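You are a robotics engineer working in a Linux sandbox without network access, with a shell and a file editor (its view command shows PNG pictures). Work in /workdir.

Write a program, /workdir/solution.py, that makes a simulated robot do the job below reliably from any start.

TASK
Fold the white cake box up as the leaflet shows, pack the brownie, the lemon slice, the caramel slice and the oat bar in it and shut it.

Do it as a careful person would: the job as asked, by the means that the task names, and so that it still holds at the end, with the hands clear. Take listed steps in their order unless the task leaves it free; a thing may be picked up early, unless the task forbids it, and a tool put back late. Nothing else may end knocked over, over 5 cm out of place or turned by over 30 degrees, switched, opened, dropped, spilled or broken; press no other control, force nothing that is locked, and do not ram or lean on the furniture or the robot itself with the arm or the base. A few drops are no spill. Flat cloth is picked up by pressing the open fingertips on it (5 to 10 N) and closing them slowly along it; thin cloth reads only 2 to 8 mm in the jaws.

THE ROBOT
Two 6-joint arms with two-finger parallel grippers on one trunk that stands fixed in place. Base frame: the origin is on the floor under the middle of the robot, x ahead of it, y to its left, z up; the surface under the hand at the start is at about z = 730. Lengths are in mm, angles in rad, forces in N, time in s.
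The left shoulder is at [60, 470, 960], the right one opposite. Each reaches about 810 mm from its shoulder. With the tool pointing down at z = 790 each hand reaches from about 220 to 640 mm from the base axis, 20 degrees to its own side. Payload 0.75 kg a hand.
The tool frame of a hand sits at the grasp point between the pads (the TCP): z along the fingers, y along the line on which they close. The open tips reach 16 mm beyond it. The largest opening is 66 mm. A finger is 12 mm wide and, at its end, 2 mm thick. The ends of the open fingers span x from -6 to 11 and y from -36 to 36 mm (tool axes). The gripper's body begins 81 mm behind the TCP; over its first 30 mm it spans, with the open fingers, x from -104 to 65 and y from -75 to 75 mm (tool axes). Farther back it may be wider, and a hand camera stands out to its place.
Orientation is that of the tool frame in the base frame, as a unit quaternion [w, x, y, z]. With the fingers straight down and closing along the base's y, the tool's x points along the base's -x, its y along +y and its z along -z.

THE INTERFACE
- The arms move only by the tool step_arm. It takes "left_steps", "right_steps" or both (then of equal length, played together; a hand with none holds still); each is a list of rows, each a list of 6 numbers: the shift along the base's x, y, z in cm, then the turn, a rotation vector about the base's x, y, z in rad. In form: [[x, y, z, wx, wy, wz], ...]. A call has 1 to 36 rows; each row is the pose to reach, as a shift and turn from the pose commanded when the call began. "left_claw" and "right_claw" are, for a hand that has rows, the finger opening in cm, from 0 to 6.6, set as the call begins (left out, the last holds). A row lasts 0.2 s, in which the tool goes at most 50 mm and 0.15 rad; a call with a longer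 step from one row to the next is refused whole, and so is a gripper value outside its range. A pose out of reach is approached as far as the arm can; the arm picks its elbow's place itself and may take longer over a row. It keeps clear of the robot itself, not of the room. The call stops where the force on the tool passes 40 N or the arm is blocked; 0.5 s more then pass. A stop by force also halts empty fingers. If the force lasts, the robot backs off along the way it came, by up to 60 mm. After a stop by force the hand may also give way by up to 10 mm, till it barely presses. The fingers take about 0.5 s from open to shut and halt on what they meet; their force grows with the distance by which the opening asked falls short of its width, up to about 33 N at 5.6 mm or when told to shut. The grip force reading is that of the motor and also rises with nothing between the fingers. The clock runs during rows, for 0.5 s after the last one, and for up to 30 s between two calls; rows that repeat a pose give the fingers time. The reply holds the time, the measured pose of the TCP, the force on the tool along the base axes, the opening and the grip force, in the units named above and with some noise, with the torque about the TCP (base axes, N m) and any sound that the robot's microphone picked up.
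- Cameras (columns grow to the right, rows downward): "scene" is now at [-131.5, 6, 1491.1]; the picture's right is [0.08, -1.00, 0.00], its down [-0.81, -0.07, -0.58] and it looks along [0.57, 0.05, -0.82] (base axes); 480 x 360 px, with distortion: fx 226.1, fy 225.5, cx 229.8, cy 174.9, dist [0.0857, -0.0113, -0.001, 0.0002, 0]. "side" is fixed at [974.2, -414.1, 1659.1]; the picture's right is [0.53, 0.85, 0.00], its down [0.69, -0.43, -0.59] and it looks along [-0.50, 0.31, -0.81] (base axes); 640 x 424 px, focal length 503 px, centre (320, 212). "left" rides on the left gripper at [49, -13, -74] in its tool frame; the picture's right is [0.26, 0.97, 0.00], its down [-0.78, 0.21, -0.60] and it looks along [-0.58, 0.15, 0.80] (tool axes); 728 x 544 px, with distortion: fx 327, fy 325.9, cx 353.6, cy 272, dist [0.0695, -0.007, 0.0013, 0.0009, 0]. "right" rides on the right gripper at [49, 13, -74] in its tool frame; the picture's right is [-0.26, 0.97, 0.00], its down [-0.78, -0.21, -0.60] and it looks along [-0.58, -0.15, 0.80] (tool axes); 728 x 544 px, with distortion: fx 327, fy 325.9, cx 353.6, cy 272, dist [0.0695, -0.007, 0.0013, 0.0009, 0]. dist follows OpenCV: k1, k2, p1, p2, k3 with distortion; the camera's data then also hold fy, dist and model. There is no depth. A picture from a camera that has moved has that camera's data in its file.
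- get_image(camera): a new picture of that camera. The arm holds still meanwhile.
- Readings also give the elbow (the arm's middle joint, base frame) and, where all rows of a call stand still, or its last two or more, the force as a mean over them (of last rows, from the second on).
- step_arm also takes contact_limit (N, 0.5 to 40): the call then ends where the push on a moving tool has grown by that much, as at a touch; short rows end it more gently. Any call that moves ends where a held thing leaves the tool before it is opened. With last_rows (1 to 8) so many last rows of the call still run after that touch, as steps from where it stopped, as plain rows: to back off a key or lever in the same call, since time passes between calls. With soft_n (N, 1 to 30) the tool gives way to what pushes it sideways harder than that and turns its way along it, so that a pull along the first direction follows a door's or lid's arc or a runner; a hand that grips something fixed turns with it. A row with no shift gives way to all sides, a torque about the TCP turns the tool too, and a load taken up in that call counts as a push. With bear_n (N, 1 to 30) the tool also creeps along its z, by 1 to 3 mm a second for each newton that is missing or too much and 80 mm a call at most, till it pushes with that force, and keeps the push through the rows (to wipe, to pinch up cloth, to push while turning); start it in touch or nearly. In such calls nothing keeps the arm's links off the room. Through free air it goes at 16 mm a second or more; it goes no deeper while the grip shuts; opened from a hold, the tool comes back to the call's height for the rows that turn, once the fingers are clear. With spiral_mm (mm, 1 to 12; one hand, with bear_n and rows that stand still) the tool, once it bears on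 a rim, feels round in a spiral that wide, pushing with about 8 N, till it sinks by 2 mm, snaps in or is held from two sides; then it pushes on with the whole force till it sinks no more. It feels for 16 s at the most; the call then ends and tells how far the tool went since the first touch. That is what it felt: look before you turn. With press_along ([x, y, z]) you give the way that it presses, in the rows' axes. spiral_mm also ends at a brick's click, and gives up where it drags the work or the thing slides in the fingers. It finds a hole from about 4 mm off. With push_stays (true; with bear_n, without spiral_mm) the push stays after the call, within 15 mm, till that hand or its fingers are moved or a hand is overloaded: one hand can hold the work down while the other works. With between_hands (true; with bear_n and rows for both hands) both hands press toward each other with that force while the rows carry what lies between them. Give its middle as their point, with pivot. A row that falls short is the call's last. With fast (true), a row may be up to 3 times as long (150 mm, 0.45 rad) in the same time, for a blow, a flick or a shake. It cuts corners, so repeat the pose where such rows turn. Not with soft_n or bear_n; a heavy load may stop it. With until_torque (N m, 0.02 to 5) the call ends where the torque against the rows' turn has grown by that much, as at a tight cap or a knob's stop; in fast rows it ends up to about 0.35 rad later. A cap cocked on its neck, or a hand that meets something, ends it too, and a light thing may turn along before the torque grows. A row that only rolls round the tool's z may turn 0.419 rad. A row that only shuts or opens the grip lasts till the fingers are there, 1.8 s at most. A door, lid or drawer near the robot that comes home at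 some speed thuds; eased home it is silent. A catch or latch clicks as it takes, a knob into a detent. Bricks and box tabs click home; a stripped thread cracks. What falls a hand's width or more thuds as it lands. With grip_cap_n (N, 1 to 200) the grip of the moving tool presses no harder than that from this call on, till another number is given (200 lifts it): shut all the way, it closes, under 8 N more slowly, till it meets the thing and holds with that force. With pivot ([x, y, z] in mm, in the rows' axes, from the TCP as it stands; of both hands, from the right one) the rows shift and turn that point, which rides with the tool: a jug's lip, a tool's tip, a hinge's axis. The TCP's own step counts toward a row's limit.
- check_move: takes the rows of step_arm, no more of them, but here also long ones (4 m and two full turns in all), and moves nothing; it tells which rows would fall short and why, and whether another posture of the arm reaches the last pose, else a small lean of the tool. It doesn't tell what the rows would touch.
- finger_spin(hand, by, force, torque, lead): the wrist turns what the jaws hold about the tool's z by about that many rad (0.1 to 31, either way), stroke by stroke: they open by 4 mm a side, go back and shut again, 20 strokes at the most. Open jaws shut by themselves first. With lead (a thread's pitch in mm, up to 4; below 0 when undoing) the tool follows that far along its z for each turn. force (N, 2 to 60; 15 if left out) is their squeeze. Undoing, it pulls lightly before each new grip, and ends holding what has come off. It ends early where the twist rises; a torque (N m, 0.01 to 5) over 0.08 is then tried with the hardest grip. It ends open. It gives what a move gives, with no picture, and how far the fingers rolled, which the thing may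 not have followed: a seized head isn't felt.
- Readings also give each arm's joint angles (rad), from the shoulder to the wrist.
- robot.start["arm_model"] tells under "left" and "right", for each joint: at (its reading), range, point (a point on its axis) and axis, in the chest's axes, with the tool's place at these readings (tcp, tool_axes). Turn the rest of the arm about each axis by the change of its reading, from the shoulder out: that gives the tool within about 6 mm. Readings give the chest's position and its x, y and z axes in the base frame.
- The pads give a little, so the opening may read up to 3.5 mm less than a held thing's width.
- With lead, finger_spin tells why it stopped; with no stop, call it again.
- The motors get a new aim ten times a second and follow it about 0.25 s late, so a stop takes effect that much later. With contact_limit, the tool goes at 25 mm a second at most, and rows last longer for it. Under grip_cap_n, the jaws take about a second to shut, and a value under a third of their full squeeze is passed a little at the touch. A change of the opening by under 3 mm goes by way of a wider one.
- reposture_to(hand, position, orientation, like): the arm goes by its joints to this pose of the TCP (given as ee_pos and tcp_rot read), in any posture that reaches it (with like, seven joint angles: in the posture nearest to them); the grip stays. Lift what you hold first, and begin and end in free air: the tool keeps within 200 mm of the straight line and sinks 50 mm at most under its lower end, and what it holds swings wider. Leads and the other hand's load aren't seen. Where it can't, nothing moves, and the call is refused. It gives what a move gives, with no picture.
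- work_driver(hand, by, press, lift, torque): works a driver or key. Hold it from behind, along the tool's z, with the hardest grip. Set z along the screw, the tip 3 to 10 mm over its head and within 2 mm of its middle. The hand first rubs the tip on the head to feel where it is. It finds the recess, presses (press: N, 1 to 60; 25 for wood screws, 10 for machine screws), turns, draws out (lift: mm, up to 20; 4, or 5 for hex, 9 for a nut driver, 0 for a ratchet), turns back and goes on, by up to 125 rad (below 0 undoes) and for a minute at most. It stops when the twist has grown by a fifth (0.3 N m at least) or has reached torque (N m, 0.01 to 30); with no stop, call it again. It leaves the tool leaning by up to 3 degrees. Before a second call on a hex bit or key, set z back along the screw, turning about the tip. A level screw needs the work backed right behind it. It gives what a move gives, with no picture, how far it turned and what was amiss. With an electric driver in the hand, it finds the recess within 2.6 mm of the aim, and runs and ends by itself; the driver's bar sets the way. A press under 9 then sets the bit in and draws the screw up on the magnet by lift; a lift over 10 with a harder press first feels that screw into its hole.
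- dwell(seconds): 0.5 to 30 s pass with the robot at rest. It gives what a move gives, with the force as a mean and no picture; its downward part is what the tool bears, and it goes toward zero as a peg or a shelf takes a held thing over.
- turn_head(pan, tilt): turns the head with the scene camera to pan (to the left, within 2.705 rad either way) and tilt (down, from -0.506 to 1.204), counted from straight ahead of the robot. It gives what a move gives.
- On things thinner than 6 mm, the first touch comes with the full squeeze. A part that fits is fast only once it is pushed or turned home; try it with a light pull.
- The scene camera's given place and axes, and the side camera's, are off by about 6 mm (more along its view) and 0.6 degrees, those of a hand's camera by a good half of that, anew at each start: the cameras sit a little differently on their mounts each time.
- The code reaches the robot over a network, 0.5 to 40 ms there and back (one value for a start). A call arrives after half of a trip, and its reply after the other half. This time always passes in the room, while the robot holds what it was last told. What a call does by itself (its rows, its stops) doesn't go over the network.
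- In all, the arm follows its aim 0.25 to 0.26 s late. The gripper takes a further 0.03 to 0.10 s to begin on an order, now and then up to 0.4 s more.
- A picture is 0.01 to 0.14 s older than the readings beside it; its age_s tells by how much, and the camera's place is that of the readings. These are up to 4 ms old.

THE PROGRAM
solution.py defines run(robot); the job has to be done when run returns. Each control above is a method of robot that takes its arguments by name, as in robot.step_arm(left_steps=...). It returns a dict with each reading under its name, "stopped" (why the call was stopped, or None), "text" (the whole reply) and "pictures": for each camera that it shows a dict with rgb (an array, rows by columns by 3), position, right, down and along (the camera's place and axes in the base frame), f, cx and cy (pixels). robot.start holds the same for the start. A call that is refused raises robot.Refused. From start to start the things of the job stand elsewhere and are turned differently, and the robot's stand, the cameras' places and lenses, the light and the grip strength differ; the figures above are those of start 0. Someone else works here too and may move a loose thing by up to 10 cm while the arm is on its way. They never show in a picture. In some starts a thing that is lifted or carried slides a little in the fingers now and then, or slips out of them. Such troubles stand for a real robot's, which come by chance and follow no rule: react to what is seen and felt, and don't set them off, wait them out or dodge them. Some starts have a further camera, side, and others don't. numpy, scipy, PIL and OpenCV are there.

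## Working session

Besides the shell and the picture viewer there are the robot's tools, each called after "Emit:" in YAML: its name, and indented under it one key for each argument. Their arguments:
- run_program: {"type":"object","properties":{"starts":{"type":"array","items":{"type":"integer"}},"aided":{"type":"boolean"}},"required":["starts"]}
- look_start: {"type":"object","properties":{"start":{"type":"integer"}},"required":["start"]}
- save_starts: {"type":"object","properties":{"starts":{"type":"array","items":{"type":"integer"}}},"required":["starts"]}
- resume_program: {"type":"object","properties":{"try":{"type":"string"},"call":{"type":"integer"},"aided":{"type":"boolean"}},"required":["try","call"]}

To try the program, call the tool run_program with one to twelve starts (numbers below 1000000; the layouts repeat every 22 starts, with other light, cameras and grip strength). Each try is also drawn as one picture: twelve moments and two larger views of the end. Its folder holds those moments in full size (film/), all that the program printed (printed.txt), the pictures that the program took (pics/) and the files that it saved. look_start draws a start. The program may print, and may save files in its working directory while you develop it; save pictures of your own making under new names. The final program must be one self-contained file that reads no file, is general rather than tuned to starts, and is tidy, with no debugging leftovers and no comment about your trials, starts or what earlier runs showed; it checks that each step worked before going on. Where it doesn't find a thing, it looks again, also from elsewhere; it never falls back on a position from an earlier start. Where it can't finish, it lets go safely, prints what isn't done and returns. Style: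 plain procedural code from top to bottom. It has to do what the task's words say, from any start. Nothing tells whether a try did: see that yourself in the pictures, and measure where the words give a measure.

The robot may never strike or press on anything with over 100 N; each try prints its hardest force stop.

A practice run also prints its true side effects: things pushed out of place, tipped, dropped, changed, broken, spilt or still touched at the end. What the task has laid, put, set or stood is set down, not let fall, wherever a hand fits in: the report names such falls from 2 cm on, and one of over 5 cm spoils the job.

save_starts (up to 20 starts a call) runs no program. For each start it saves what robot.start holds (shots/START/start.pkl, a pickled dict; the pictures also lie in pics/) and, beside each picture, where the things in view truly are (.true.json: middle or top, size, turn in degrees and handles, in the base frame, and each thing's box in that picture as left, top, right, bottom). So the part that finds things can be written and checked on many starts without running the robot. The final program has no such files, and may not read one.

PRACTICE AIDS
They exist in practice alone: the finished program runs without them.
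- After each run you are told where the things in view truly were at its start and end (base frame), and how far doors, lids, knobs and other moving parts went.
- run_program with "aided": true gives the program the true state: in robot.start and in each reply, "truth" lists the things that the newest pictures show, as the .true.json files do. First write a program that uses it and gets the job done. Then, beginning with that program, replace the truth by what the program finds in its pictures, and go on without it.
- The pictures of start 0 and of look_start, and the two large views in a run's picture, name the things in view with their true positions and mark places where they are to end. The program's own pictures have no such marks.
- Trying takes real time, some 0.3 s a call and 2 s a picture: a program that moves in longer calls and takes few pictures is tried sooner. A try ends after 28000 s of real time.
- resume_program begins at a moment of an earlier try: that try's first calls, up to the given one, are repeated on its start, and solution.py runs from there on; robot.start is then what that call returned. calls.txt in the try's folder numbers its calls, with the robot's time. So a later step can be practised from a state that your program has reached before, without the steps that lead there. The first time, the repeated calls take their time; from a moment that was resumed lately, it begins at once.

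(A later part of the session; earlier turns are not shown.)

```bash
cd /workdir && cat src/b_see.py
```

```text
# ---------------------------------------------------------------- the cameras

# How far the scene camera is shifted and turned from where it is said to be.
SCENE_ERROR = np.zeros(6)


def stated_pose(picture):
    axes = np.transpose([picture["right"], picture["down"], picture["along"]])
    return np.array(picture["position"], float), Rotation.from_matrix(axes).as_matrix()


def seat_cameras(start):
    """Notes where each hand's camera is said to sit on its tool."""
    for hand in HANDS:
        position, axes = stated_pose(start["pictures"][hand])
        point, tool = forward(hand, ARM[hand]["q"])
        ARM[hand]["seat"] = tool.T @ (position - point), tool.T @ axes


def view_of(camera, picture):
    """A picture with its camera's true pose, how much card each pixel shows and what the hands hide."""
    position, axes = stated_pose(picture)
    rgb = gaussian_filter(np.asarray(picture["rgb"], np.float32), (0.7, 0.7, 0))
    view = {"camera": camera, "rgb": rgb, "position": position, "axes": axes,
            "focal": vec(picture["f"], picture.get("fy", picture["f"])),
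            "centre": vec(picture["cx"], picture["cy"]), "dist": picture.get("dist", np.zeros(5))}
    if camera in HANDS:
        view["seat"] = ARM[camera]["seat"]
        tool = axes @ view["seat"][1].T
        view["q"] = inverse(camera, position - tool @ view["seat"][0], tool)
        view["position"], view["axes"] = camera_pose(view, ARM[camera]["offset"], ARM[camera]["mount"])
    else:
        view = nudged(view, SCENE_ERROR)
    light = rgb.max(axis=2) / np.percentile(rgb.max(axis=2), 97)
    blueness = rgb[..., 2] / (rgb[..., 0] + 1)
    wooden = (abs(blueness - 0.53) < 0.14) & (abs(rgb[..., 1] / (rgb[..., 0] + 1) - 0.78) < 0.1) & (light > 0.4)
    view["wood"] = np.median(np.vstack([rgb[wooden], (80, 64, 44)]), axis=0)
    wood = view["wood"][2] / view["wood"][0]
    card = rgb[..., 2] - wood * rgb[..., 0]
    view["card"] = card / ((1 - wood) * np.percentile(rgb[..., 1], 97))
    view["grey"] = np.clip((blueness / wood - 1.2) / 0.5, 0, 1)
    size = 9 if camera in HANDS else 3
    dark = cv2.morphologyEx((light < 0.3).astype(np.uint8), cv2.MORPH_OPEN, np.ones((size, size)))
    view["hidden"] = cv2.dilate(dark, np.ones((size, size)))
    return view


def take(robot, camera):
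    return view_of(camera, robot.get_image(camera=camera)["pictures"][camera])


def camera_pose(view, offset, mount):
    point, tool = forward(view["camera"], view["q"] + offset)
    return point + tool @ (view["seat"][0] + mount[:3]), tool @ rot(mount[3:]) @ view["seat"][1]


def nudged(view, change):
    return dict(view, position=view["position"] + change[:3], axes=rot(change[3:]) @ view["axes"])


def project(view, points):
    """The pixels at which points show; those behind the camera fall far outside the picture."""
    local = (points - view["position"]) @ view["axes"]
    flat = np.clip(local[..., :2] / np.maximum(local[..., 2:], 1e-3), -1.7, 1.7)
    x, y = flat[..., 0], flat[..., 1]
    k1, k2, p1, p2, k3 = view["dist"]
    r = x * x + y * y
    gain = 1 + r * (k1 + r * (k2 + r * k3))
    return view["centre"] + view["focal"] * np.stack([x * gain + 2 * p1 * x * y + p2 * (r + 2 * x * x),
                                                      y * gain + p1 * (r + 2 * y * y) + 2 * p2 * x * y], -1)


def sample(image, pixels, outside=0.0):
    return map_coordinates(image, [pixels[..., 1], pixels[..., 0]], order=1, cval=outside)


def settle(residuals, state, rounds=1):
    """Least squares by Gauss-Newton steps; gives the new state and its covariance."""
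    for _ in range(rounds):
        now = residuals(state)
        slope = np.array([residuals(state + step) - now for step in np.eye(len(state)) * 1e-3]).T * 1e3
        covariance = np.linalg.inv(slope.T @ slope)
        state = state - covariance @ slope.T @ now
    return state, covariance


# ---------------------------------------------------------------- the box's shape

# The box's frame has its origin under the middle of the base, x across the side walls and
# y toward the front wall. Each panel: its name, the panel that it hinges on, a point on that
# crease, the way that it leads off from the crease, and its outline in the flat blank.
BOARD = 2.8
SIDES = {"near": -1.0, "far": 1.0}


def both_halves(*half):
    return list(half) + [(-x, y) for x, y in half[::-1]]


PANELS = [
    ("base", None, (0, 0), (0, 1), both_halves((101.6, -86.5), (101.6, 86.6))),
    ("front", "base", (0, 86.6), (0, 1), both_halves((103.5, 86.6), (103.5, 137.8))),
    ("top", "front", (0, 137.8), (0, 1), both_halves((99.7, 137.8), (99.3, 144.5))),
    ("inner", "top", (0, 144.5), (0, 1),
     both_halves((99.3, 144.5), (96.3, 193.3), (73.7, 193.3), (72, 196), (40, 196), (38.3, 193.3))),
    ("back", "base", (0, -86.5), (0, -1), both_halves((101.8, -137.6), (101.8, -86.5))),
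    ("lid", "back", (0, -137.6), (0, -1), both_halves((98.3, -301.3), (98.3, -137.6))),
    ("flap", "lid", (0, -301.3), (0, -1), both_halves((81, -344.5), (92.3, -301.3)))]
for side, way in SIDES.items():
    PANELS += [(side + name, parent, (way * x, y), (way * out_x, out_y), [(way * u, v) for u, v in outline][::int(way)])
               for name, parent, (x, y), (out_x, out_y), outline in (
        (" wall", "base", (101.6, 0), (1, 0), [(101.6, -83.2), (152.8, -83.2), (152.8, 83.2), (101.6, 83.2)]),
        (" front ear", side + " wall", (0, 83.2), (0, 1),
         [(105.3, 83.2), (150.8, 83.2), (150.8, 123), (141, 142.7), (105.3, 142.7)]),
        (" back ear", side + " wall", (0, -83.2), (0, -1),
         [(105.3, -142), (141, -142), (150.8, -121.7), (150.8, -83.2), (105.3, -83.2)]),
        (" wing", "lid", (97.1, 0), (1, 0), [(98.3, -294), (140.3, -278.3), (140.3, -191.5), (132, -176),
                                             (123.5, -162), (115, -152), (107, -147), (98.3, -144.3)]))]
SLOTS = [[(x, 77), (x, 81.7), (x + 36.5, 81.7), (x + 36.5, 77)] for x in (-74.5, 38)]
INDEX = {panel[0]: index for index, panel in enumerate(PANELS)}

# The box as last seen: the angle of each panel to the one it hinges on, then its x and y.
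# The base's angle is the box's turn on the table.
BOX = np.zeros(len(PANELS) + 2)


def blank_cell(points):
    """The row and column of the blank's plan in which flat points lie."""
    cells = np.clip(np.nan_to_num(points[..., :2]) * 4 + 1440.5, 0, 2399).astype(int)
    return cells[..., 1], cells[..., 0]


def draw_blank():
    """A plan that tells the panel at each place of the blank, and points along all the panels' edges."""
    plan = np.full((2400, 2400), -1, np.int16)
    outlines = [(index, index, np.array(panel[4], float)) for index, panel in enumerate(PANELS)]
    edges = []
    for index, fill, outline in outlines + [(0, -1, np.array(slot, float)) for slot in SLOTS]:
        cv2.fillPoly(plan, [np.int32(np.transpose(blank_cell(outline)[::-1]))], fill)
        for a, b in zip(outline, np.roll(outline, -1, axis=0)):
            count, along = int(np.linalg.norm(b - a) / 5), unit(b - a)
            edges += [(index, *(a + (b - a) * (i + 0.5) / count), BOARD / 2, along[1], -along[0], 0)
                      for i in range(count)]
    edges = np.array(edges)
    owner, points, normals = edges[:, 0].astype(int), edges[:, 1:4], edges[:, 4:]
    return plan, owner, points, normals, plan[blank_cell(points + 0.8 * normals)] < 0


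PLAN, EDGE_OWNER, EDGE_POINT, EDGE_NORMAL, EDGE_IS_CUT = draw_blank()


def panel_frames(box):
    """The turn and the shift that take each panel from the flat blank to the room."""
    turns, shifts = [rot_z(box[0])], [vec(box[-2], box[-1], TABLE)]
    for angle, (_, parent, crease, out, _) in zip(box[1:], PANELS[1:]):
        turn, crease = turns[INDEX[parent]], vec(*crease, BOARD / 2)
        turns.append(turn @ rot(vec(out[1], -out[0], 0) * angle))
        shifts.append(shifts[INDEX[parent]] + (turn - turns[-1]) @ crease)
    return np.array(turns), np.array(shifts)


def first_hit(frames, origin, targets):
    """At what share of the way from origin to each target a ray first meets the card."""
    turns, shifts = frames
    start = np.einsum("pji,pj->pi", turns, origin - shifts)[:, None]
    rays = (targets - origin) @ turns + 1e-9
    share = (BOARD / 2 - start[..., 2]) / rays[..., 2]
    met = PLAN[blank_cell(start + rays * share[..., None])] == np.arange(len(PANELS))[:, None]
    return np.where(met & (share > 0), share, np.inf).min(axis=0)


def placed(frames, owner, points):
    return np.einsum("nij,nj->ni", frames[0][owner], points) + frames[1][owner]


def family(names):
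    """The panels of these names and all that hang on them."""
    members = [INDEX[name] for name in names]
    for name, parent, *_ in PANELS[1:]:
        if INDEX[parent] in members:
            members.append(INDEX[name])
    return members


# ---------------------------------------------------------------- seeing the box

def match_edges(view, box, reach, panels):
    """Seeks the edges at which the card's white should end, within reach pixels of their places.

    Gives their panels and flat points, the pixels found, the way across each edge, how far off
    and how plain it is there, and its weight.
    """
    frames, eye = panel_frames(box), view["position"]
    chosen = np.isin(EDGE_OWNER, panels)
    owner, flat, out = EDGE_OWNER[chosen], EDGE_POINT[chosen], EDGE_NORMAL[chosen]
    sight = np.einsum("pji,pj->pi", frames[0], eye - frames[1])[owner] - flat
    sight /= np.linalg.norm(sight, axis=1, keepdims=True)
    flat = flat + np.sign(sight[:, 2:]) * EZ * BOARD / 2
    points = placed(frames, owner, flat)
    pixels = project(view, points)
    along = project(view, placed(frames, owner, flat + np.cross(out, EZ))) - pixels + 1e-9
    length = np.linalg.norm(along, axis=1)
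    across = along[:, ::-1] * vec(1, -1) / length[:, None]
    width = np.sum(across * (project(view, placed(frames, owner, flat + out)) - pixels), axis=1)
    across *= np.sign(width)[:, None]
    beyond = placed(frames, owner, flat + out * np.where(EDGE_IS_CUT[chosen], 1, 4 / (abs(sight[:, 2]) + 0.05))[:, None])
    rimmed = EDGE_IS_CUT[chosen] & (np.sum(sight * out, axis=1) > 0.15)
    shown = ((sample(view["hidden"], pixels, 1) == 0) & (abs(width) > 0.08) & (first_hit(frames, eye, points) > 1)
             & (rimmed | np.isinf(first_hit(frames, eye, beyond))))
    pixels, across = pixels[shown], across[shown]
    steps = np.arange(-reach - 1.5, reach + 1.6, 0.5)
    line = pixels[:, None] + across[:, None] * steps[:, None]
    card = sample(view["card"], line)
    drop = (card[:, :-4] - card[:, 4:]) * (sample(view["hidden"], line[:, 4:], 1) == 0)
    peaks = (drop[:, 1:-1] >= drop[:, :-2]) & (drop[:, 1:-1] >= drop[:, 2:])
    best = 1 + np.argmax(peaks * np.tanh(drop[:, 1:-1] / 0.2) * (1 - 0.5 * (steps[3:-3] / reach) ** 2), axis=1)
    before, at, after = (drop[np.arange(len(best)), best + i] for i in (-1, 0, 1))
    off = steps[best + 2] + 0.25 * np.clip((before - after) / np.minimum(before - 2 * at + after, -1e-6), -2, 2)
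    return {"owner": owner[shown], "flat": flat[shown], "pixel": pixels + across * off[:, None], "across": across,
            "off": off, "plain": np.clip((at - 0.04) / 0.1, 0, 1), "weight": np.minimum(length[shown], 1.0)}


def support(views, box, panels, reach=2.0):
    """How many of the panels' edges that should show do show, and how many should."""
    matches = [match_edges(view, box, reach, panels) for view in views]
    return (sum(m["weight"] @ (m["plain"] * np.maximum(0, 1 - 0.5 * (m["off"] / reach) ** 2)) for m in matches),
            sum(m["weight"].sum() for m in matches) + 1e-6)


def fit_edges(views, box, box_spread, camera_spread, reaches, panels):
    """Fits the box and the cameras' poses to the edges, each within about its spread.

    Gives the box, how uncertain its values still are, and the changes of the cameras.
    """
    spread = np.r_[box_spread, np.tile(camera_spread, len(views))]
    free = np.flatnonzero(spread)

    def unpack(state):
        change = np.zeros(len(spread))
        change[free] = state * spread[free]
        return box + change[:len(box)], change[len(box):].reshape(-1, 6)

    def residuals(state):
        guess, changes = unpack(state)
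        frames = panel_frames(guess)
        return np.concatenate([state] + [
            np.sum((project(nudged(view, change), placed(frames, m["owner"], m["flat"])) - m["pixel"]) * m["across"], axis=1)
            for view, change, m in zip(views, changes, matches)])

    state = np.zeros(len(free))
    for reach in reaches:
        guess, changes = unpack(state)
        matches = [match_edges(nudged(view, change), guess, reach, panels) for view, change in zip(views, changes)]
        trust = np.concatenate([m["plain"] * m["weight"] for m in matches])
        for scale in (reach / 2, reach / 4):
            misses = residuals(state)[len(free):]
            weights = np.r_[np.ones(len(free)), np.sqrt(trust / (scale**2 + misses**2))]
            state, covariance = settle(lambda values: weights * residuals(values), state)
    doubt = unpack(np.sqrt(np.diag(covariance)))[0] - box
    return unpack(state)[0], doubt, unpack(state)[1]


ALL_PANELS = list(range(len(PANELS)))
CAMERA_PLAY = vec(0.4, 0.4, 0.4, 0.002, 0.002, 0.002)


def box_spread(shift, fold):
    return np.r_[shift / 200, np.full(len(PANELS) - 1, fold * DEG), shift, shift]


def track(views, box, moved):
    """The box as the views show it; moved gives the least and greatest angle of the panels that were worked on."""
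    still = np.setdiff1d(ALL_PANELS, family(moved))
    fits = []
    for reaches in ((5, 3), (24, 16, 10, 6, 3)):
        guess = fit_edges(views, box, box_spread(reaches[0] / 3, 2), CAMERA_PLAY * 0, reaches, still)[0]
        for name in list(moved) * min(len(moved), 2):
            low, high = moved[name]
            trials = np.tile(guess, (2 + int((high - low) / 2), 1))
            trials[:, INDEX[name]] = np.linspace(low, high, len(trials)) * DEG
            scores = [np.dot(support(views, trial, family([name]), 4.0), (1, -0.35)) for trial in trials]
            guess = trials[np.argmax(scores - 2 * abs(trials[:, INDEX[name]] - box[INDEX[name]]))]
        guess, doubt, changes = fit_edges(views, guess, box_spread(3, 3), CAMERA_PLAY, (7, 4, 3), ALL_PANELS)
        seen = [nudged(view, change) for view, change in zip(views, changes)]
        shown, due = support(seen, guess, ALL_PANELS)
        fits.append((shown - 0.35 * due, guess, doubt, seen))
        if shown > 0.8 * due:
            break
    return max(fits, key=lambda fit: fit[0])[1:]


# The table as a grid of cells, and a patch of such cells round the origin.
CELL = 4.0
GRID = np.dstack(np.meshgrid(np.arange(0, 1000, CELL), np.arange(-800, 800, CELL), TABLE, indexing="ij"))
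PATCH = np.dstack(np.meshgrid(np.arange(-95, 96) * CELL, np.arange(-95, 96) * CELL, 0, indexing="ij"))


def seek_shape(view, shapes):
    """Where one of these patches best matches something pale with wood round it: how well, which, and where."""
    pixels = project(view, GRID)
    table = np.float32((2 * sample(view["grey"], pixels) - 1) * (sample(view["hidden"], pixels, 1) == 0))
    found = []
    for index, shape in enumerate(np.float32(shapes)):
        pattern = 2.2 * shape - cv2.erode(shape, np.ones((9, 9))) - cv2.dilate(shape, np.ones((9, 9)))
        pattern /= np.where(pattern > 0, pattern[pattern > 0].sum(), -pattern[pattern < 0].sum())
        scores = cv2.filter2D(table, -1, pattern / 2, borderType=cv2.BORDER_CONSTANT)
        found.append((scores.max(), index, GRID.reshape(-1, 3)[scores.argmax(), :2]))
    return max(found)


def covered(view, box, cells):
    """Which of these cells the box hides from the camera."""
    return np.isfinite(first_hit(panel_frames(box), view["position"], cells.reshape(-1, 3))).reshape(cells.shape[:2])


def find_box(view, box, turns):
    """Seeks the box all over the table, at each of these turns; None if it doesn't show."""
    score, index, place = seek_shape(view, [covered(view, np.r_[turn, box[1:]], PATCH + vec(*box[-2:], TABLE))
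                                            for turn in turns])
    guess = np.r_[turns[index], box[1:-2], place]
    guess = fit_edges([view], guess, box_spread(10, 0), CAMERA_PLAY * 0, (4, 3, 2), ALL_PANELS)[0]
    return guess if score > 0.3 and np.divide(*support([view], guess, ALL_PANELS)) > 0.5 else None


def find_tray(view):
    """The corners of the tray, known by its pale floor round a row of four cakes; None if it doesn't show."""
    turns = np.arange(0, 180, 4) * DEG
    shapes = []
    for turn in turns:
        along, across, _ = np.moveaxis(abs(PATCH @ rot_z(turn)), 2, 0)
        shapes.append((along < 150) & (across < 62) & ((across > 30) | (abs(along % 72 - 36) > 18)))
    score, index, place = seek_shape(view, shapes)
    corners = np.array([(150, 62, 0), (-150, 62, 0), (-150, -62, 0), (150, -62, 0)]) @ rot_z(-turns[index])
    return corners[:, :2] + place if score > 0.35 else None


def free_depth(view, box, tray):
    """How far ahead the table is free, in front of the robot and to its right."""
    pixels = project(view, GRID)
    known = cv2.fillPoly(np.uint8(covered(view, box, GRID)), [np.int32((tray - GRID[0, 0, :2])[:, ::-1] / CELL)], 1)
    taken = np.uint8((sample(view["grey"], pixels, 1) > 0.5) & (cv2.dilate(known, np.ones((9, 9))) == 0))
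    taken = cv2.morphologyEx(taken, cv2.MORPH_OPEN, np.ones((5, 5))) > 0
    x, y = GRID[..., 0], GRID[..., 1]
    return x[taken & (x > 480) & (y > -480) & (y < 120)].min(initial=900)
```

```bash
cd /workdir && cat src/e_work.py src/f_fold.py
```

```text
# ---------------------------------------------------------------- working at the box

def angle(name):
    """A panel's angle as last seen, in degrees."""
    return BOX[INDEX[name]] / DEG


def pointing(along, across):
    """The tool frame whose fingers point along one direction and close along the other."""
    z = unit(along)
    y = unit(across - z * (across @ z))
    return np.column_stack([np.cross(y, z), y, z])


def slanted(toward_x, toward_y, across):
    """Fingers that slant from straight down by these degrees toward x and y."""
    return pointing(vec(np.tan(toward_x * DEG), np.tan(toward_y * DEG), -1), across)


def at(point, tool, push=(0, 0, 0), finger=0.0):
    """The pose that brings the fingertips to a point of the box's frame and pushes there.

    With finger, it is the one fingertip that far along the tool's y that does so.
    """
    turn = rot_z(BOX[0])
    lever, push = turn @ tool @ EY * finger, turn @ push
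    return vec(*BOX[-2:], TABLE) + turn @ point - lever, turn @ tool, np.r_[push, np.cross(lever, push) / 1000]


def headroom():
    """A height at which the fingertips pass over the box."""
    return max(placed(panel_frames(BOX), EDGE_OWNER, EDGE_POINT)[:, 2].max() - TABLE + 25, 60)


def aside():
    """Where the left hand waits while the right one works alone."""
    return at((0, 350, 140), slanted(0, -15, EY))


def hold(robot, hand, point, tool, force):
    """Holds the box down with a hand's shut fingers, unless they do so there already."""
    pose, aim = at(point, tool, -force * EZ), ARM[hand]["aim"]
    if len(aim) < 3 or aim[2][2] > -force / 2 or np.linalg.norm(aim[0] - pose[0]) > 12:
        travel(robot, {hand: at(point + 9 * EZ, tool)}, headroom() + 20, {hand: 0})
        move(robot, {hand: [at(point, tool), pose]}, 4)


def rise(robot, height, hands=HANDS):
    move(robot, {hand: [ARM[hand]["aim"][:2], raised(ARM[hand]["aim"], height)] for hand in hands})


def let_go(robot):
    """Loosens both hands, draws them up out of the work and makes sure of their poses."""
    claws = {hand: min(66, ARM[hand]["width"] + 10) for hand in HANDS}
    poses = {hand: pose_of(hand) for hand in HANDS}
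    for hands in (HANDS, ("right",), ("left",), HANDS):
        try:
            move(robot, {hand: [ARM[hand]["aim"][:2]] * 2 for hand in hands}, claws=claws, grip_cap_n=200)
            move(robot, {hand: [raised((poses[hand][0] - 40 * poses[hand][1][:, 2], poses[hand][1]), height)
                                for height in (0, 110)] for hand in hands}, 15)
            if hands == HANDS:
                break
        except (Stopped, robot.Refused):
            continue
    for hand in HANDS:
        if ARM[hand]["unsure"]:
            reposture(robot, hand, *ARM[hand]["command"])


def attempt(robot, action, *arguments):
    """Does an action; if the robot cuts it short, the hands let go. Tells whether it ran to its end."""
    try:
        action(robot, *arguments)
        return True
    except (Stopped, robot.Refused):
        let_go(robot)
        return False


def believe(views, guess, moved):
    """Takes over the box's state from the views, if they show the box and the moved panels well."""
    box, doubt, seen = track(views, guess, moved)
    shown, due = support(seen, box, ALL_PANELS)
    if (shown < max(0.6 * due, 20) or max(doubt[-2:]) > 1.5
            or any(np.divide(*support(seen, box, family([name]))) < 0.4 for name in moved)):
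        return False
    BOX[:] = box
    return True


def look_round(robot, moved):
    """Finds the box anew: first with the scene camera, then from three sides with the hands."""
    height = 270 if "lid" in moved or "back" in moved else max(headroom() + 20, 130)
    for _ in range(2):
        travel(robot, {hand: parked(hand) for hand in HANDS}, height)
        views = [take(robot, "scene")]
        guess = find_box(views[0], BOX, BOX[0] + np.arange(-45, 46, 5) * DEG)
        if guess is not None:
            BOX[:] = guess
        for hand, point, tool in (("right", (0, -250), slanted(0, 10, -EX)), ("right", (0, -90), slanted(0, 5, -EX)),
                                  ("left", (-50, 160), slanted(5, -20, EX))):
            travel(robot, {hand: at((*point, height), tool)}, claws={hand: 66})
            views.append(take(robot, hand))
            travel(robot, {hand: raised(parked(hand), height)})
        if believe(views, BOX, moved):
            return
    raise GiveUp("the box can't be made out")


def look(robot, hand, pose, moved):
    """Looks at the box from a pose, and from elsewhere if that doesn't show it well."""
    travel(robot, {hand: pose}, pose[0][2] - TABLE, {hand: 66})
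    if not believe([take(robot, hand)], BOX, moved):
        look_round(robot, moved)


def lies_at(place, within):
    return np.linalg.norm(BOX[-2:] - place[:2]) < within and abs(BOX[0] - place[2]) < within / 200


def pressing(hand, spot, height, force=0):
    """A pose for shut fingers on or over a spot of the blank, leaning as far as the arm's reach asks."""
    point = at((*spot, height), DOWN)[0]
    away = (point - SHOULDER[hand])[:2]
    lean = np.arcsin(np.clip((np.linalg.norm(away) - 520) / 216, 0.1, 0.68)) / DEG
    return point, tool_frame(np.arctan2(*away[::-1]) / DEG, lean, 80 * SIGN[hand]), np.r_[-force * EZ, 0, 0, 0]


def drag_blank(robot, place):
    """Slides the flat blank with the fingertips of both hands, first away from the tray and the leaflet."""
    spots = {hand: (np.clip(330 - at((0, y, 0), DOWN)[0][0], -30, 50), y) for hand, y in zip(HANDS, (120, -170))}
    travel(robot, {hand: pressing(hand, spots[hand], 12) for hand in HANDS}, 90, {hand: 0 for hand in HANDS})
    move(robot, {hand: [pressing(hand, spots[hand], 2), pressing(hand, spots[hand], 2, 6)] for hand in HANDS}, 5)
    start = BOX[[-2, -1, 0]]
    corner = np.r_[np.minimum(start, place)[:2], (start[2] + place[2]) / 2]
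    ways = {hand: [] for hand in HANDS}
    for stage in (corner, place):
        BOX[[-2, -1, 0]] = stage
        for hand in HANDS:
            ways[hand].append(pressing(hand, spots[hand], 2, 6))
    move(robot, {hand: ways[hand] + [ways[hand][-1], pressing(hand, spots[hand], 70)] for hand in HANDS}, 8)


def carry_box(robot, place):
    """Slides the box by its far wall."""
    def grip(height):
        return at((101.6, -35, height), slanted(0, 18, -EX))

    travel(robot, {"right": grip(70), "left": aside()}, headroom(), {"right": 44})
    move(robot, {"right": [grip(28)]}, 12)
    move(robot, {"right": [grip(28)] * 5}, claws={"right": 0}, grip_cap_n=20)
    BOX[[-2, -1, 0]] = place
    move(robot, {"right": [grip(28)] * 2}, 8)
    move(robot, {"right": [grip(28)] * 3 + [grip(70)]}, 15, {"right": 30}, grip_cap_n=200)


def bring_box(robot, place, within):
    """Brings the box to a place (x, y, turn), unless it is that near to it already."""
    for _ in range(5):
        if lies_at(place, within):
            return
        attempt(robot, carry_box if angle("far wall") > 70 else drag_blank, place)
        look(robot, "right", at((0, -90, headroom() + 20), slanted(0, 0, -EX)), {})
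        within += 2
    raise GiveUp("the box can't be slid to where the hands can work on it")


# ---------------------------------------------------------------- folding

def hinge(name, station):
    """A point so far along a panel's crease, the way and length that the flat panel leads off, and how to turn the jaws."""
    crease, out = PANELS[INDEX[name]][2:4]
    across, along = (-EX, EY) if out[0] else (EY, EX)
    crease, out = vec(*crease, 0) + along * station, vec(*out, 0)
    steps = np.arange(0, 60, 0.25)
    return crease, out, steps[PLAN[blank_cell(crease + np.outer(steps, out))] == INDEX[name]].max(), across


def prise(robot, name, station):
    """Lifts the edge of a panel off the table with the right hand.

    One fingertip pins the card at the crease, the other closes on the panel's edge,
    and the hand tips over the first one.
    """
    def pose(lean, opening, force=0, height=0, inward=0, leverage=1):
        point, tool, push = at(crease + (BOARD + height) * EZ - 2 * out, pointing(out * np.tan(lean * DEG) - EZ, across),
                               -force * EZ - inward * out, -(out @ across) * opening / 2)
        return point, tool, push * vec(1, 1, 1, leverage, leverage, leverage)

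    crease, out, length, across = hinge(name, station)
    span = length * np.cos(angle(name) * DEG) + 1
    level, wide = -2.6 / span / DEG, span + 9
    force = np.interp(stretch("right", *pose(0, span)[:2]), (270, 420), (17, 22))
    travel(robot, {"right": pose(level, wide, 0, 8)}, 60, {"right": wide})
    move(robot, {"right": [pose(level, wide), pose(level, wide, 10, leverage=0), pose(level, wide, force, leverage=0.4)]}, 3)
    move(robot, {"right": [pose(level, span, force, 0, 3, 0.4)] * 3}, 4, {"right": span - 12}, grip_cap_n=14)
    move(robot, {"right": [pose(lean, span, np.interp(lean, (20, 40), (force, 10)), 0, 3)
                           for lean in range(0, 41, 4)]}, 8)
    robot.dwell(seconds=2)
    move(robot, {"right": [pose(40, span, 0, 2)]}, claws={"right": span + 2})
    move(robot, {"right": [pose(40, 66, 0, 5), pose(level, 66, 0, 30)]}, 30, {"right": 66}, grip_cap_n=200)


def sweep(robot, hand, name, station, slant, end, force, bias=(0, 0, 0)):
    """Folds a lifted panel over to the angle end with the inside of a finger and holds it there to set."""
    def pose(fold, gap=0, load=1):
        along, face = (out * np.cos(a * DEG) + EZ * np.sin(a * DEG) for a in (fold, fold + 90))
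        point = crease + BOARD / 2 * (EZ - face) + length * along - 11 * (EZ if fold < 90 else along) + gap * out
        tool = pointing(out * np.tan(np.interp(fold, (40, 90), (-10, 0)) * DEG) + EY * np.tan(slant * DEG) - EZ, across)
        push = (face * np.interp(fold, (start, min(start + 20, end - 13), end - 12, end), (0, 5, 5, force))
                - along * np.interp(fold, (35, 60), (5, 0)) + bias)
        return at(np.maximum(point, (-np.inf, -np.inf, 3)), tool, load * push, (out @ across) * 33)

    crease, out, length, across = hinge(name, station)
    start = min(angle(name), 80)
    beside = pose(start, 6, 0)
    travel(robot, {hand: (beside[0] + 30 * EZ, beside[1])}, claws={hand: 66})
    move(robot, {hand: [beside] + [pose(fold) for fold in np.r_[start, np.linspace(start, end, 28)]]}, 8)
    robot.dwell(seconds=10)
    clear = pose(min(90, end - 20), 10, 0)
    move(robot, {hand: [pose(fold, 0, 0) for fold in (150, 130, 110, 90) if fold < end] + [clear, raised(clear, 75)]}, 15)


def fold_panel(robot, name, place, holder, stations, wanted, end):
    """Folds a wall, a wing or the flap up until it stays at the wanted angle or beyond.

    The left hand holds the box as holder says. The stations are where along the crease the
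    right hand lifts the edge and where it folds the panel over.
    """
    crease, out, _, across = hinge(name, stations[0])
    moved = {name: (0, 130), **{panel[0]: (-45, 5) for panel in PANELS if panel[1] == name}}
    force = {"far wall": 12, "flap": 5}.get(name, 7)
    for _ in range(12):
        look(robot, "right", at(crease + 10 * out + 75 * EZ, slanted(0, 0, across)), moved)
        if angle(name) >= wanted:
            return
        bring_box(robot, place, 25)
        if not attempt(robot, hold, "left", *holder):
            look_round(robot, moved)
        elif angle(name) < 14:
            attempt(robot, prise, name, stations[0])
        elif attempt(robot, sweep, "right", name, stations[1], 20 * (name == "far wall"), end, force):
            end, force, wanted = end + 1, min(force + 4, 15), wanted - 1
    raise GiveUp("the " + name + " is not folded up")


def push_ear(robot, side, pusher, start, end):
    """Folds the ear on a hand's side from the angle start to end and holds it there, while the other hand holds the wall."""
    def pose(hand, outward, onward, height=30):
        lean = 48 if (hand, side) == ("left", "far") else 45
        return at((SIDES[side] * (101.6 + outward), SIGN[hand] * (83 + onward), height),
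                  slanted(0, -SIGN[hand] * lean, SIGN[hand] * EX))

    holder, grip = ("left", -20) if pusher == "right" else ("right", -55)
    outside, opening = np.clip(16 - start, 24, 38), 3 + 37 * np.tan((180 - end) * DEG)
    travel(robot, {holder: pose(holder, 0, grip, 80), pusher: pose(pusher, outside, 28, 80)}, 100, {holder: 50, pusher: 0})
    move(robot, {holder: [pose(holder, 0, grip, 25)]}, 12)
    move(robot, {holder: [pose(holder, 0, grip, 25)] * 3}, claws={holder: 0}, grip_cap_n=200)
    move(robot, {pusher: [pose(pusher, outside, 28), pose(pusher, -20, 28), pose(pusher, -32, 15)]}, 8)
    move(robot, {pusher: [pose(pusher, -20, 15)] + [pose(pusher, -7, onward) for onward in (15, 0, -10, -20, -33)]},
         15, {pusher: 52})
    move(robot, {pusher: [pose(pusher, BOARD / 2 - opening / 2, -33)] * 2}, 15, {pusher: opening})
    robot.dwell(seconds=10)
    move(robot, {pusher: [pose(pusher, -12, onward) for onward in (-33, -20, -10, 0, 10)] + [pose(pusher, -12, 22, 80)]},
         8, {pusher: 52})
    move(robot, {holder: [pose(holder, 0, grip, 25)] * 2 + [pose(holder, 0, grip, 80)]}, 15, {holder: 40})


def fold_ear(robot, side, pusher, place):
    ear = side + (" front ear" if pusher == "left" else " back ear")
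    for end in (148, 150, 152, 154):
        bring_box(robot, place, 12)
        attempt(robot, push_ear, side, pusher, angle(ear), end)
        travel(robot, {"left": aside()})
        look(robot, "right", at((SIDES[side] * 65, -75, 95), slanted(0, 0, -EX)), {side + " wall": (70, 110), ear: (-45, 120)})
        if angle(ear) > 72:
            return
    raise GiveUp("the " + ear + " is not folded in")


def hold_base(robot):
    hold(robot, "right", vec(20, -40, BOARD), tool_frame(70, 35, -90), 13)


def swing_front(robot, front, end):
    """Takes the end of the front wall in the left hand, and brings the wall and the end to these slopes."""
    def pose(wall, slope, back=0, way=None, force=0):
        ray, along, off = (vec(0, np.cos(a * DEG), np.sin(a * DEG)) for a in (wall, slope, slope if way is None else way))
        return at(vec(-40, 86.6, BOARD / 2) + 58 * ray + 22 * along + back * off, pointing(-along, EY), -force * EZ)

    lies = angle("front") + angle("top") + angle("inner")
    start = max(angle("front"), 5), np.clip(lies, 50, end)
    hold_base(robot)
    travel(robot, {"left": pose(*start, 35, lies)}, 70, {"left": 60})
    move(robot, {"left": [pose(*start)]}, 6)
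    move(robot, {"left": [pose(*start)] * 5}, claws={"left": 0}, grip_cap_n=200)
    move(robot, {"left": [pose(*stage, force=5 * (front == 0)) for stage in np.linspace(start, (front, end), 12)]})
    robot.dwell(seconds=10)
    eased = 0.6 * front, end - 20 * (front == 0)
    move(robot, {"left": [pose(*eased)]}, 4)
    move(robot, {"left": [pose(*eased)] * 3 + [pose(*eased, 55, 80)]}, 10, {"left": 66})


def roll_front(robot):
    """Stands the front wall up with one left finger; then the other bends its end down over the ears."""
    def pose(y, z, slant, sideways=0, opening=66):
        return at((-56, y, z), slanted(sideways, -slant, EY), finger=opening / 2)

    start = angle("front") * DEG
    y, z = 97 + 58 * np.cos(start), max(58 * np.sin(start) - 9, 3)
    overhang = max(52 * np.cos(start + (angle("top") + angle("inner")) * DEG), 0)
    travel(robot, {"left": pose(y + overhang, z + 30, 47)}, headroom(), {"left": 66})
    move(robot, {"left": [pose(y, z, 47), pose(y - 18, z, 47)] + [
        pose(88 + 46 * np.cos(fold), 46 * np.sin(fold), 45) for fold in np.linspace(np.arctan2(z, y - 106), np.pi / 2, 10)]}, 8)
    move(robot, {"left": [pose(88, 46, 45, 0, 34)] * 2}, claws={"left": 34})
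    move(robot, {"left": [pose(88, 38, 25, 15, 34), pose(88, 28, 3, 20, 34)]}, 3)


def lock_front(robot):
    """Pinches the doubled front wall with the left hand and presses its tabs home with the right."""
    def press(height, force=0):
        return at((76, 82, height), tool_frame(95, 36, -90), -force * EZ)

    hold_base(robot)
    pinch = at((-56, 83.2, 28), slanted(20, 0, EY))
    if angle("front") < 75:
        roll_front(robot)
    else:
        travel(robot, {"left": pinch}, headroom(), {"left": 66})
    move(robot, {"left": [pinch] * 4}, claws={"left": 0}, grip_cap_n=200)
    travel(robot, {"right": press(62)}, 80, {"right": 0})
    move(robot, {"right": [press(56, force) for force in (0, 10, 10, 18, 18, 25, 25)]}, 3)
    move(robot, {"left": [pinch] * 6}, claws={"left": 0}, grip_cap_n=8)
    move(robot, {"left": [pinch] * 3}, claws={"left": 50}, grip_cap_n=200)
    rise(robot, 100)


def fold_front(robot, first_place, second_place):
    """Raises the front wall and rolls it over until both tabs have clicked into their slots."""
    moved = {"front": (0, 100), "top": (-5, 100), "inner": (-5, 100)}
    SOUNDS.clear()
    for _ in range(14):
        lift = 109 * np.sin(angle("front") * DEG) + 55 * np.sin((angle("top") + angle("inner")) * DEG)
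        if angle("front") < 20:
            bring_box(robot, first_place, 20)
            if lift < 6.5:
                attempt(robot, prise, vec(-15, 144.5, 0), EY, 48.8, max(lift, 0), EY, 32)
                look(robot, "right", at((-40, 150, 90), slanted(0, 10, EY)), {"top": (-5, 30), "inner": (-5, 30)})
                continue
            attempt(robot, swing_front)
        else:
            bring_box(robot, second_place, 15)
            attempt(robot, lock_front)
        travel(robot, {"right": at((60, -150, 100), slanted(0, 25, EY))}, 100)
        look(robot, "left", at((-60, 120, 135), slanted(0, -12, EY)), moved)
        if min(angle(name) for name in moved) > 80 and " ".join(SOUNDS).count("click") >= 2:
            return
    raise GiveUp("the front wall's tabs are not locked")


def raise_lid(robot):
    """Pinches both wings square, and raises the back wall and the lid by the near one."""
    def pose(x, fold, height=0):
        along, face = (vec(0, -np.cos(a * DEG), np.sin(a * DEG)) for a in (fold, fold + 90))
        return at(vec(x, -86.5, BOARD / 2) + 150 * along + (22 + height) * face, slanted(0, 25 - 0.65 * fold, -EX))

    start = max(angle("back"), 0)
    hold_front(robot)
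    for x in (96.5, -96.5):
        move(robot, {"right": [raised(ARM["right"]["aim"], headroom()), pose(x, start, 50), pose(x, start)]},
             claws={"right": 40})
        move(robot, {"right": [pose(x, start)] * 8}, claws={"right": 0}, grip_cap_n=14)
        if x < 0:
            move(robot, {"right": [pose(x, fold) for fold in np.linspace(start, 85, 18)]})
            robot.dwell(seconds=10)
        move(robot, {"right": [ARM["right"]["aim"]] * 3}, claws={"right": 30}, grip_cap_n=200)
    rise(robot, 250, ["right"])


def hold_front(robot):
    hold(robot, "left", vec(0, 84, 54), tool_frame(-90, 50, 90), 16)


def fold_lid(robot, place):
    """Folds the lid's wings and flap in and raises the back wall."""
    holder = vec(-20, -55, BOARD), tool_frame(-70, 38, 90), 20
    for side in SIDES:
        fold_panel(robot, side + " wing", place, holder, (-235, -205), 91, 157)
    fold_panel(robot, "flap", place, holder, (0, 0), 52, 100)
    for _ in range(3):
        attempt(robot, raise_lid)
        look(robot, "right", at((-40, -190, 250), slanted(0, 0, EY)), {"back": (0, 90)})
        if angle("back") > 14:
            return
    raise GiveUp("the back wall is not raised")
```

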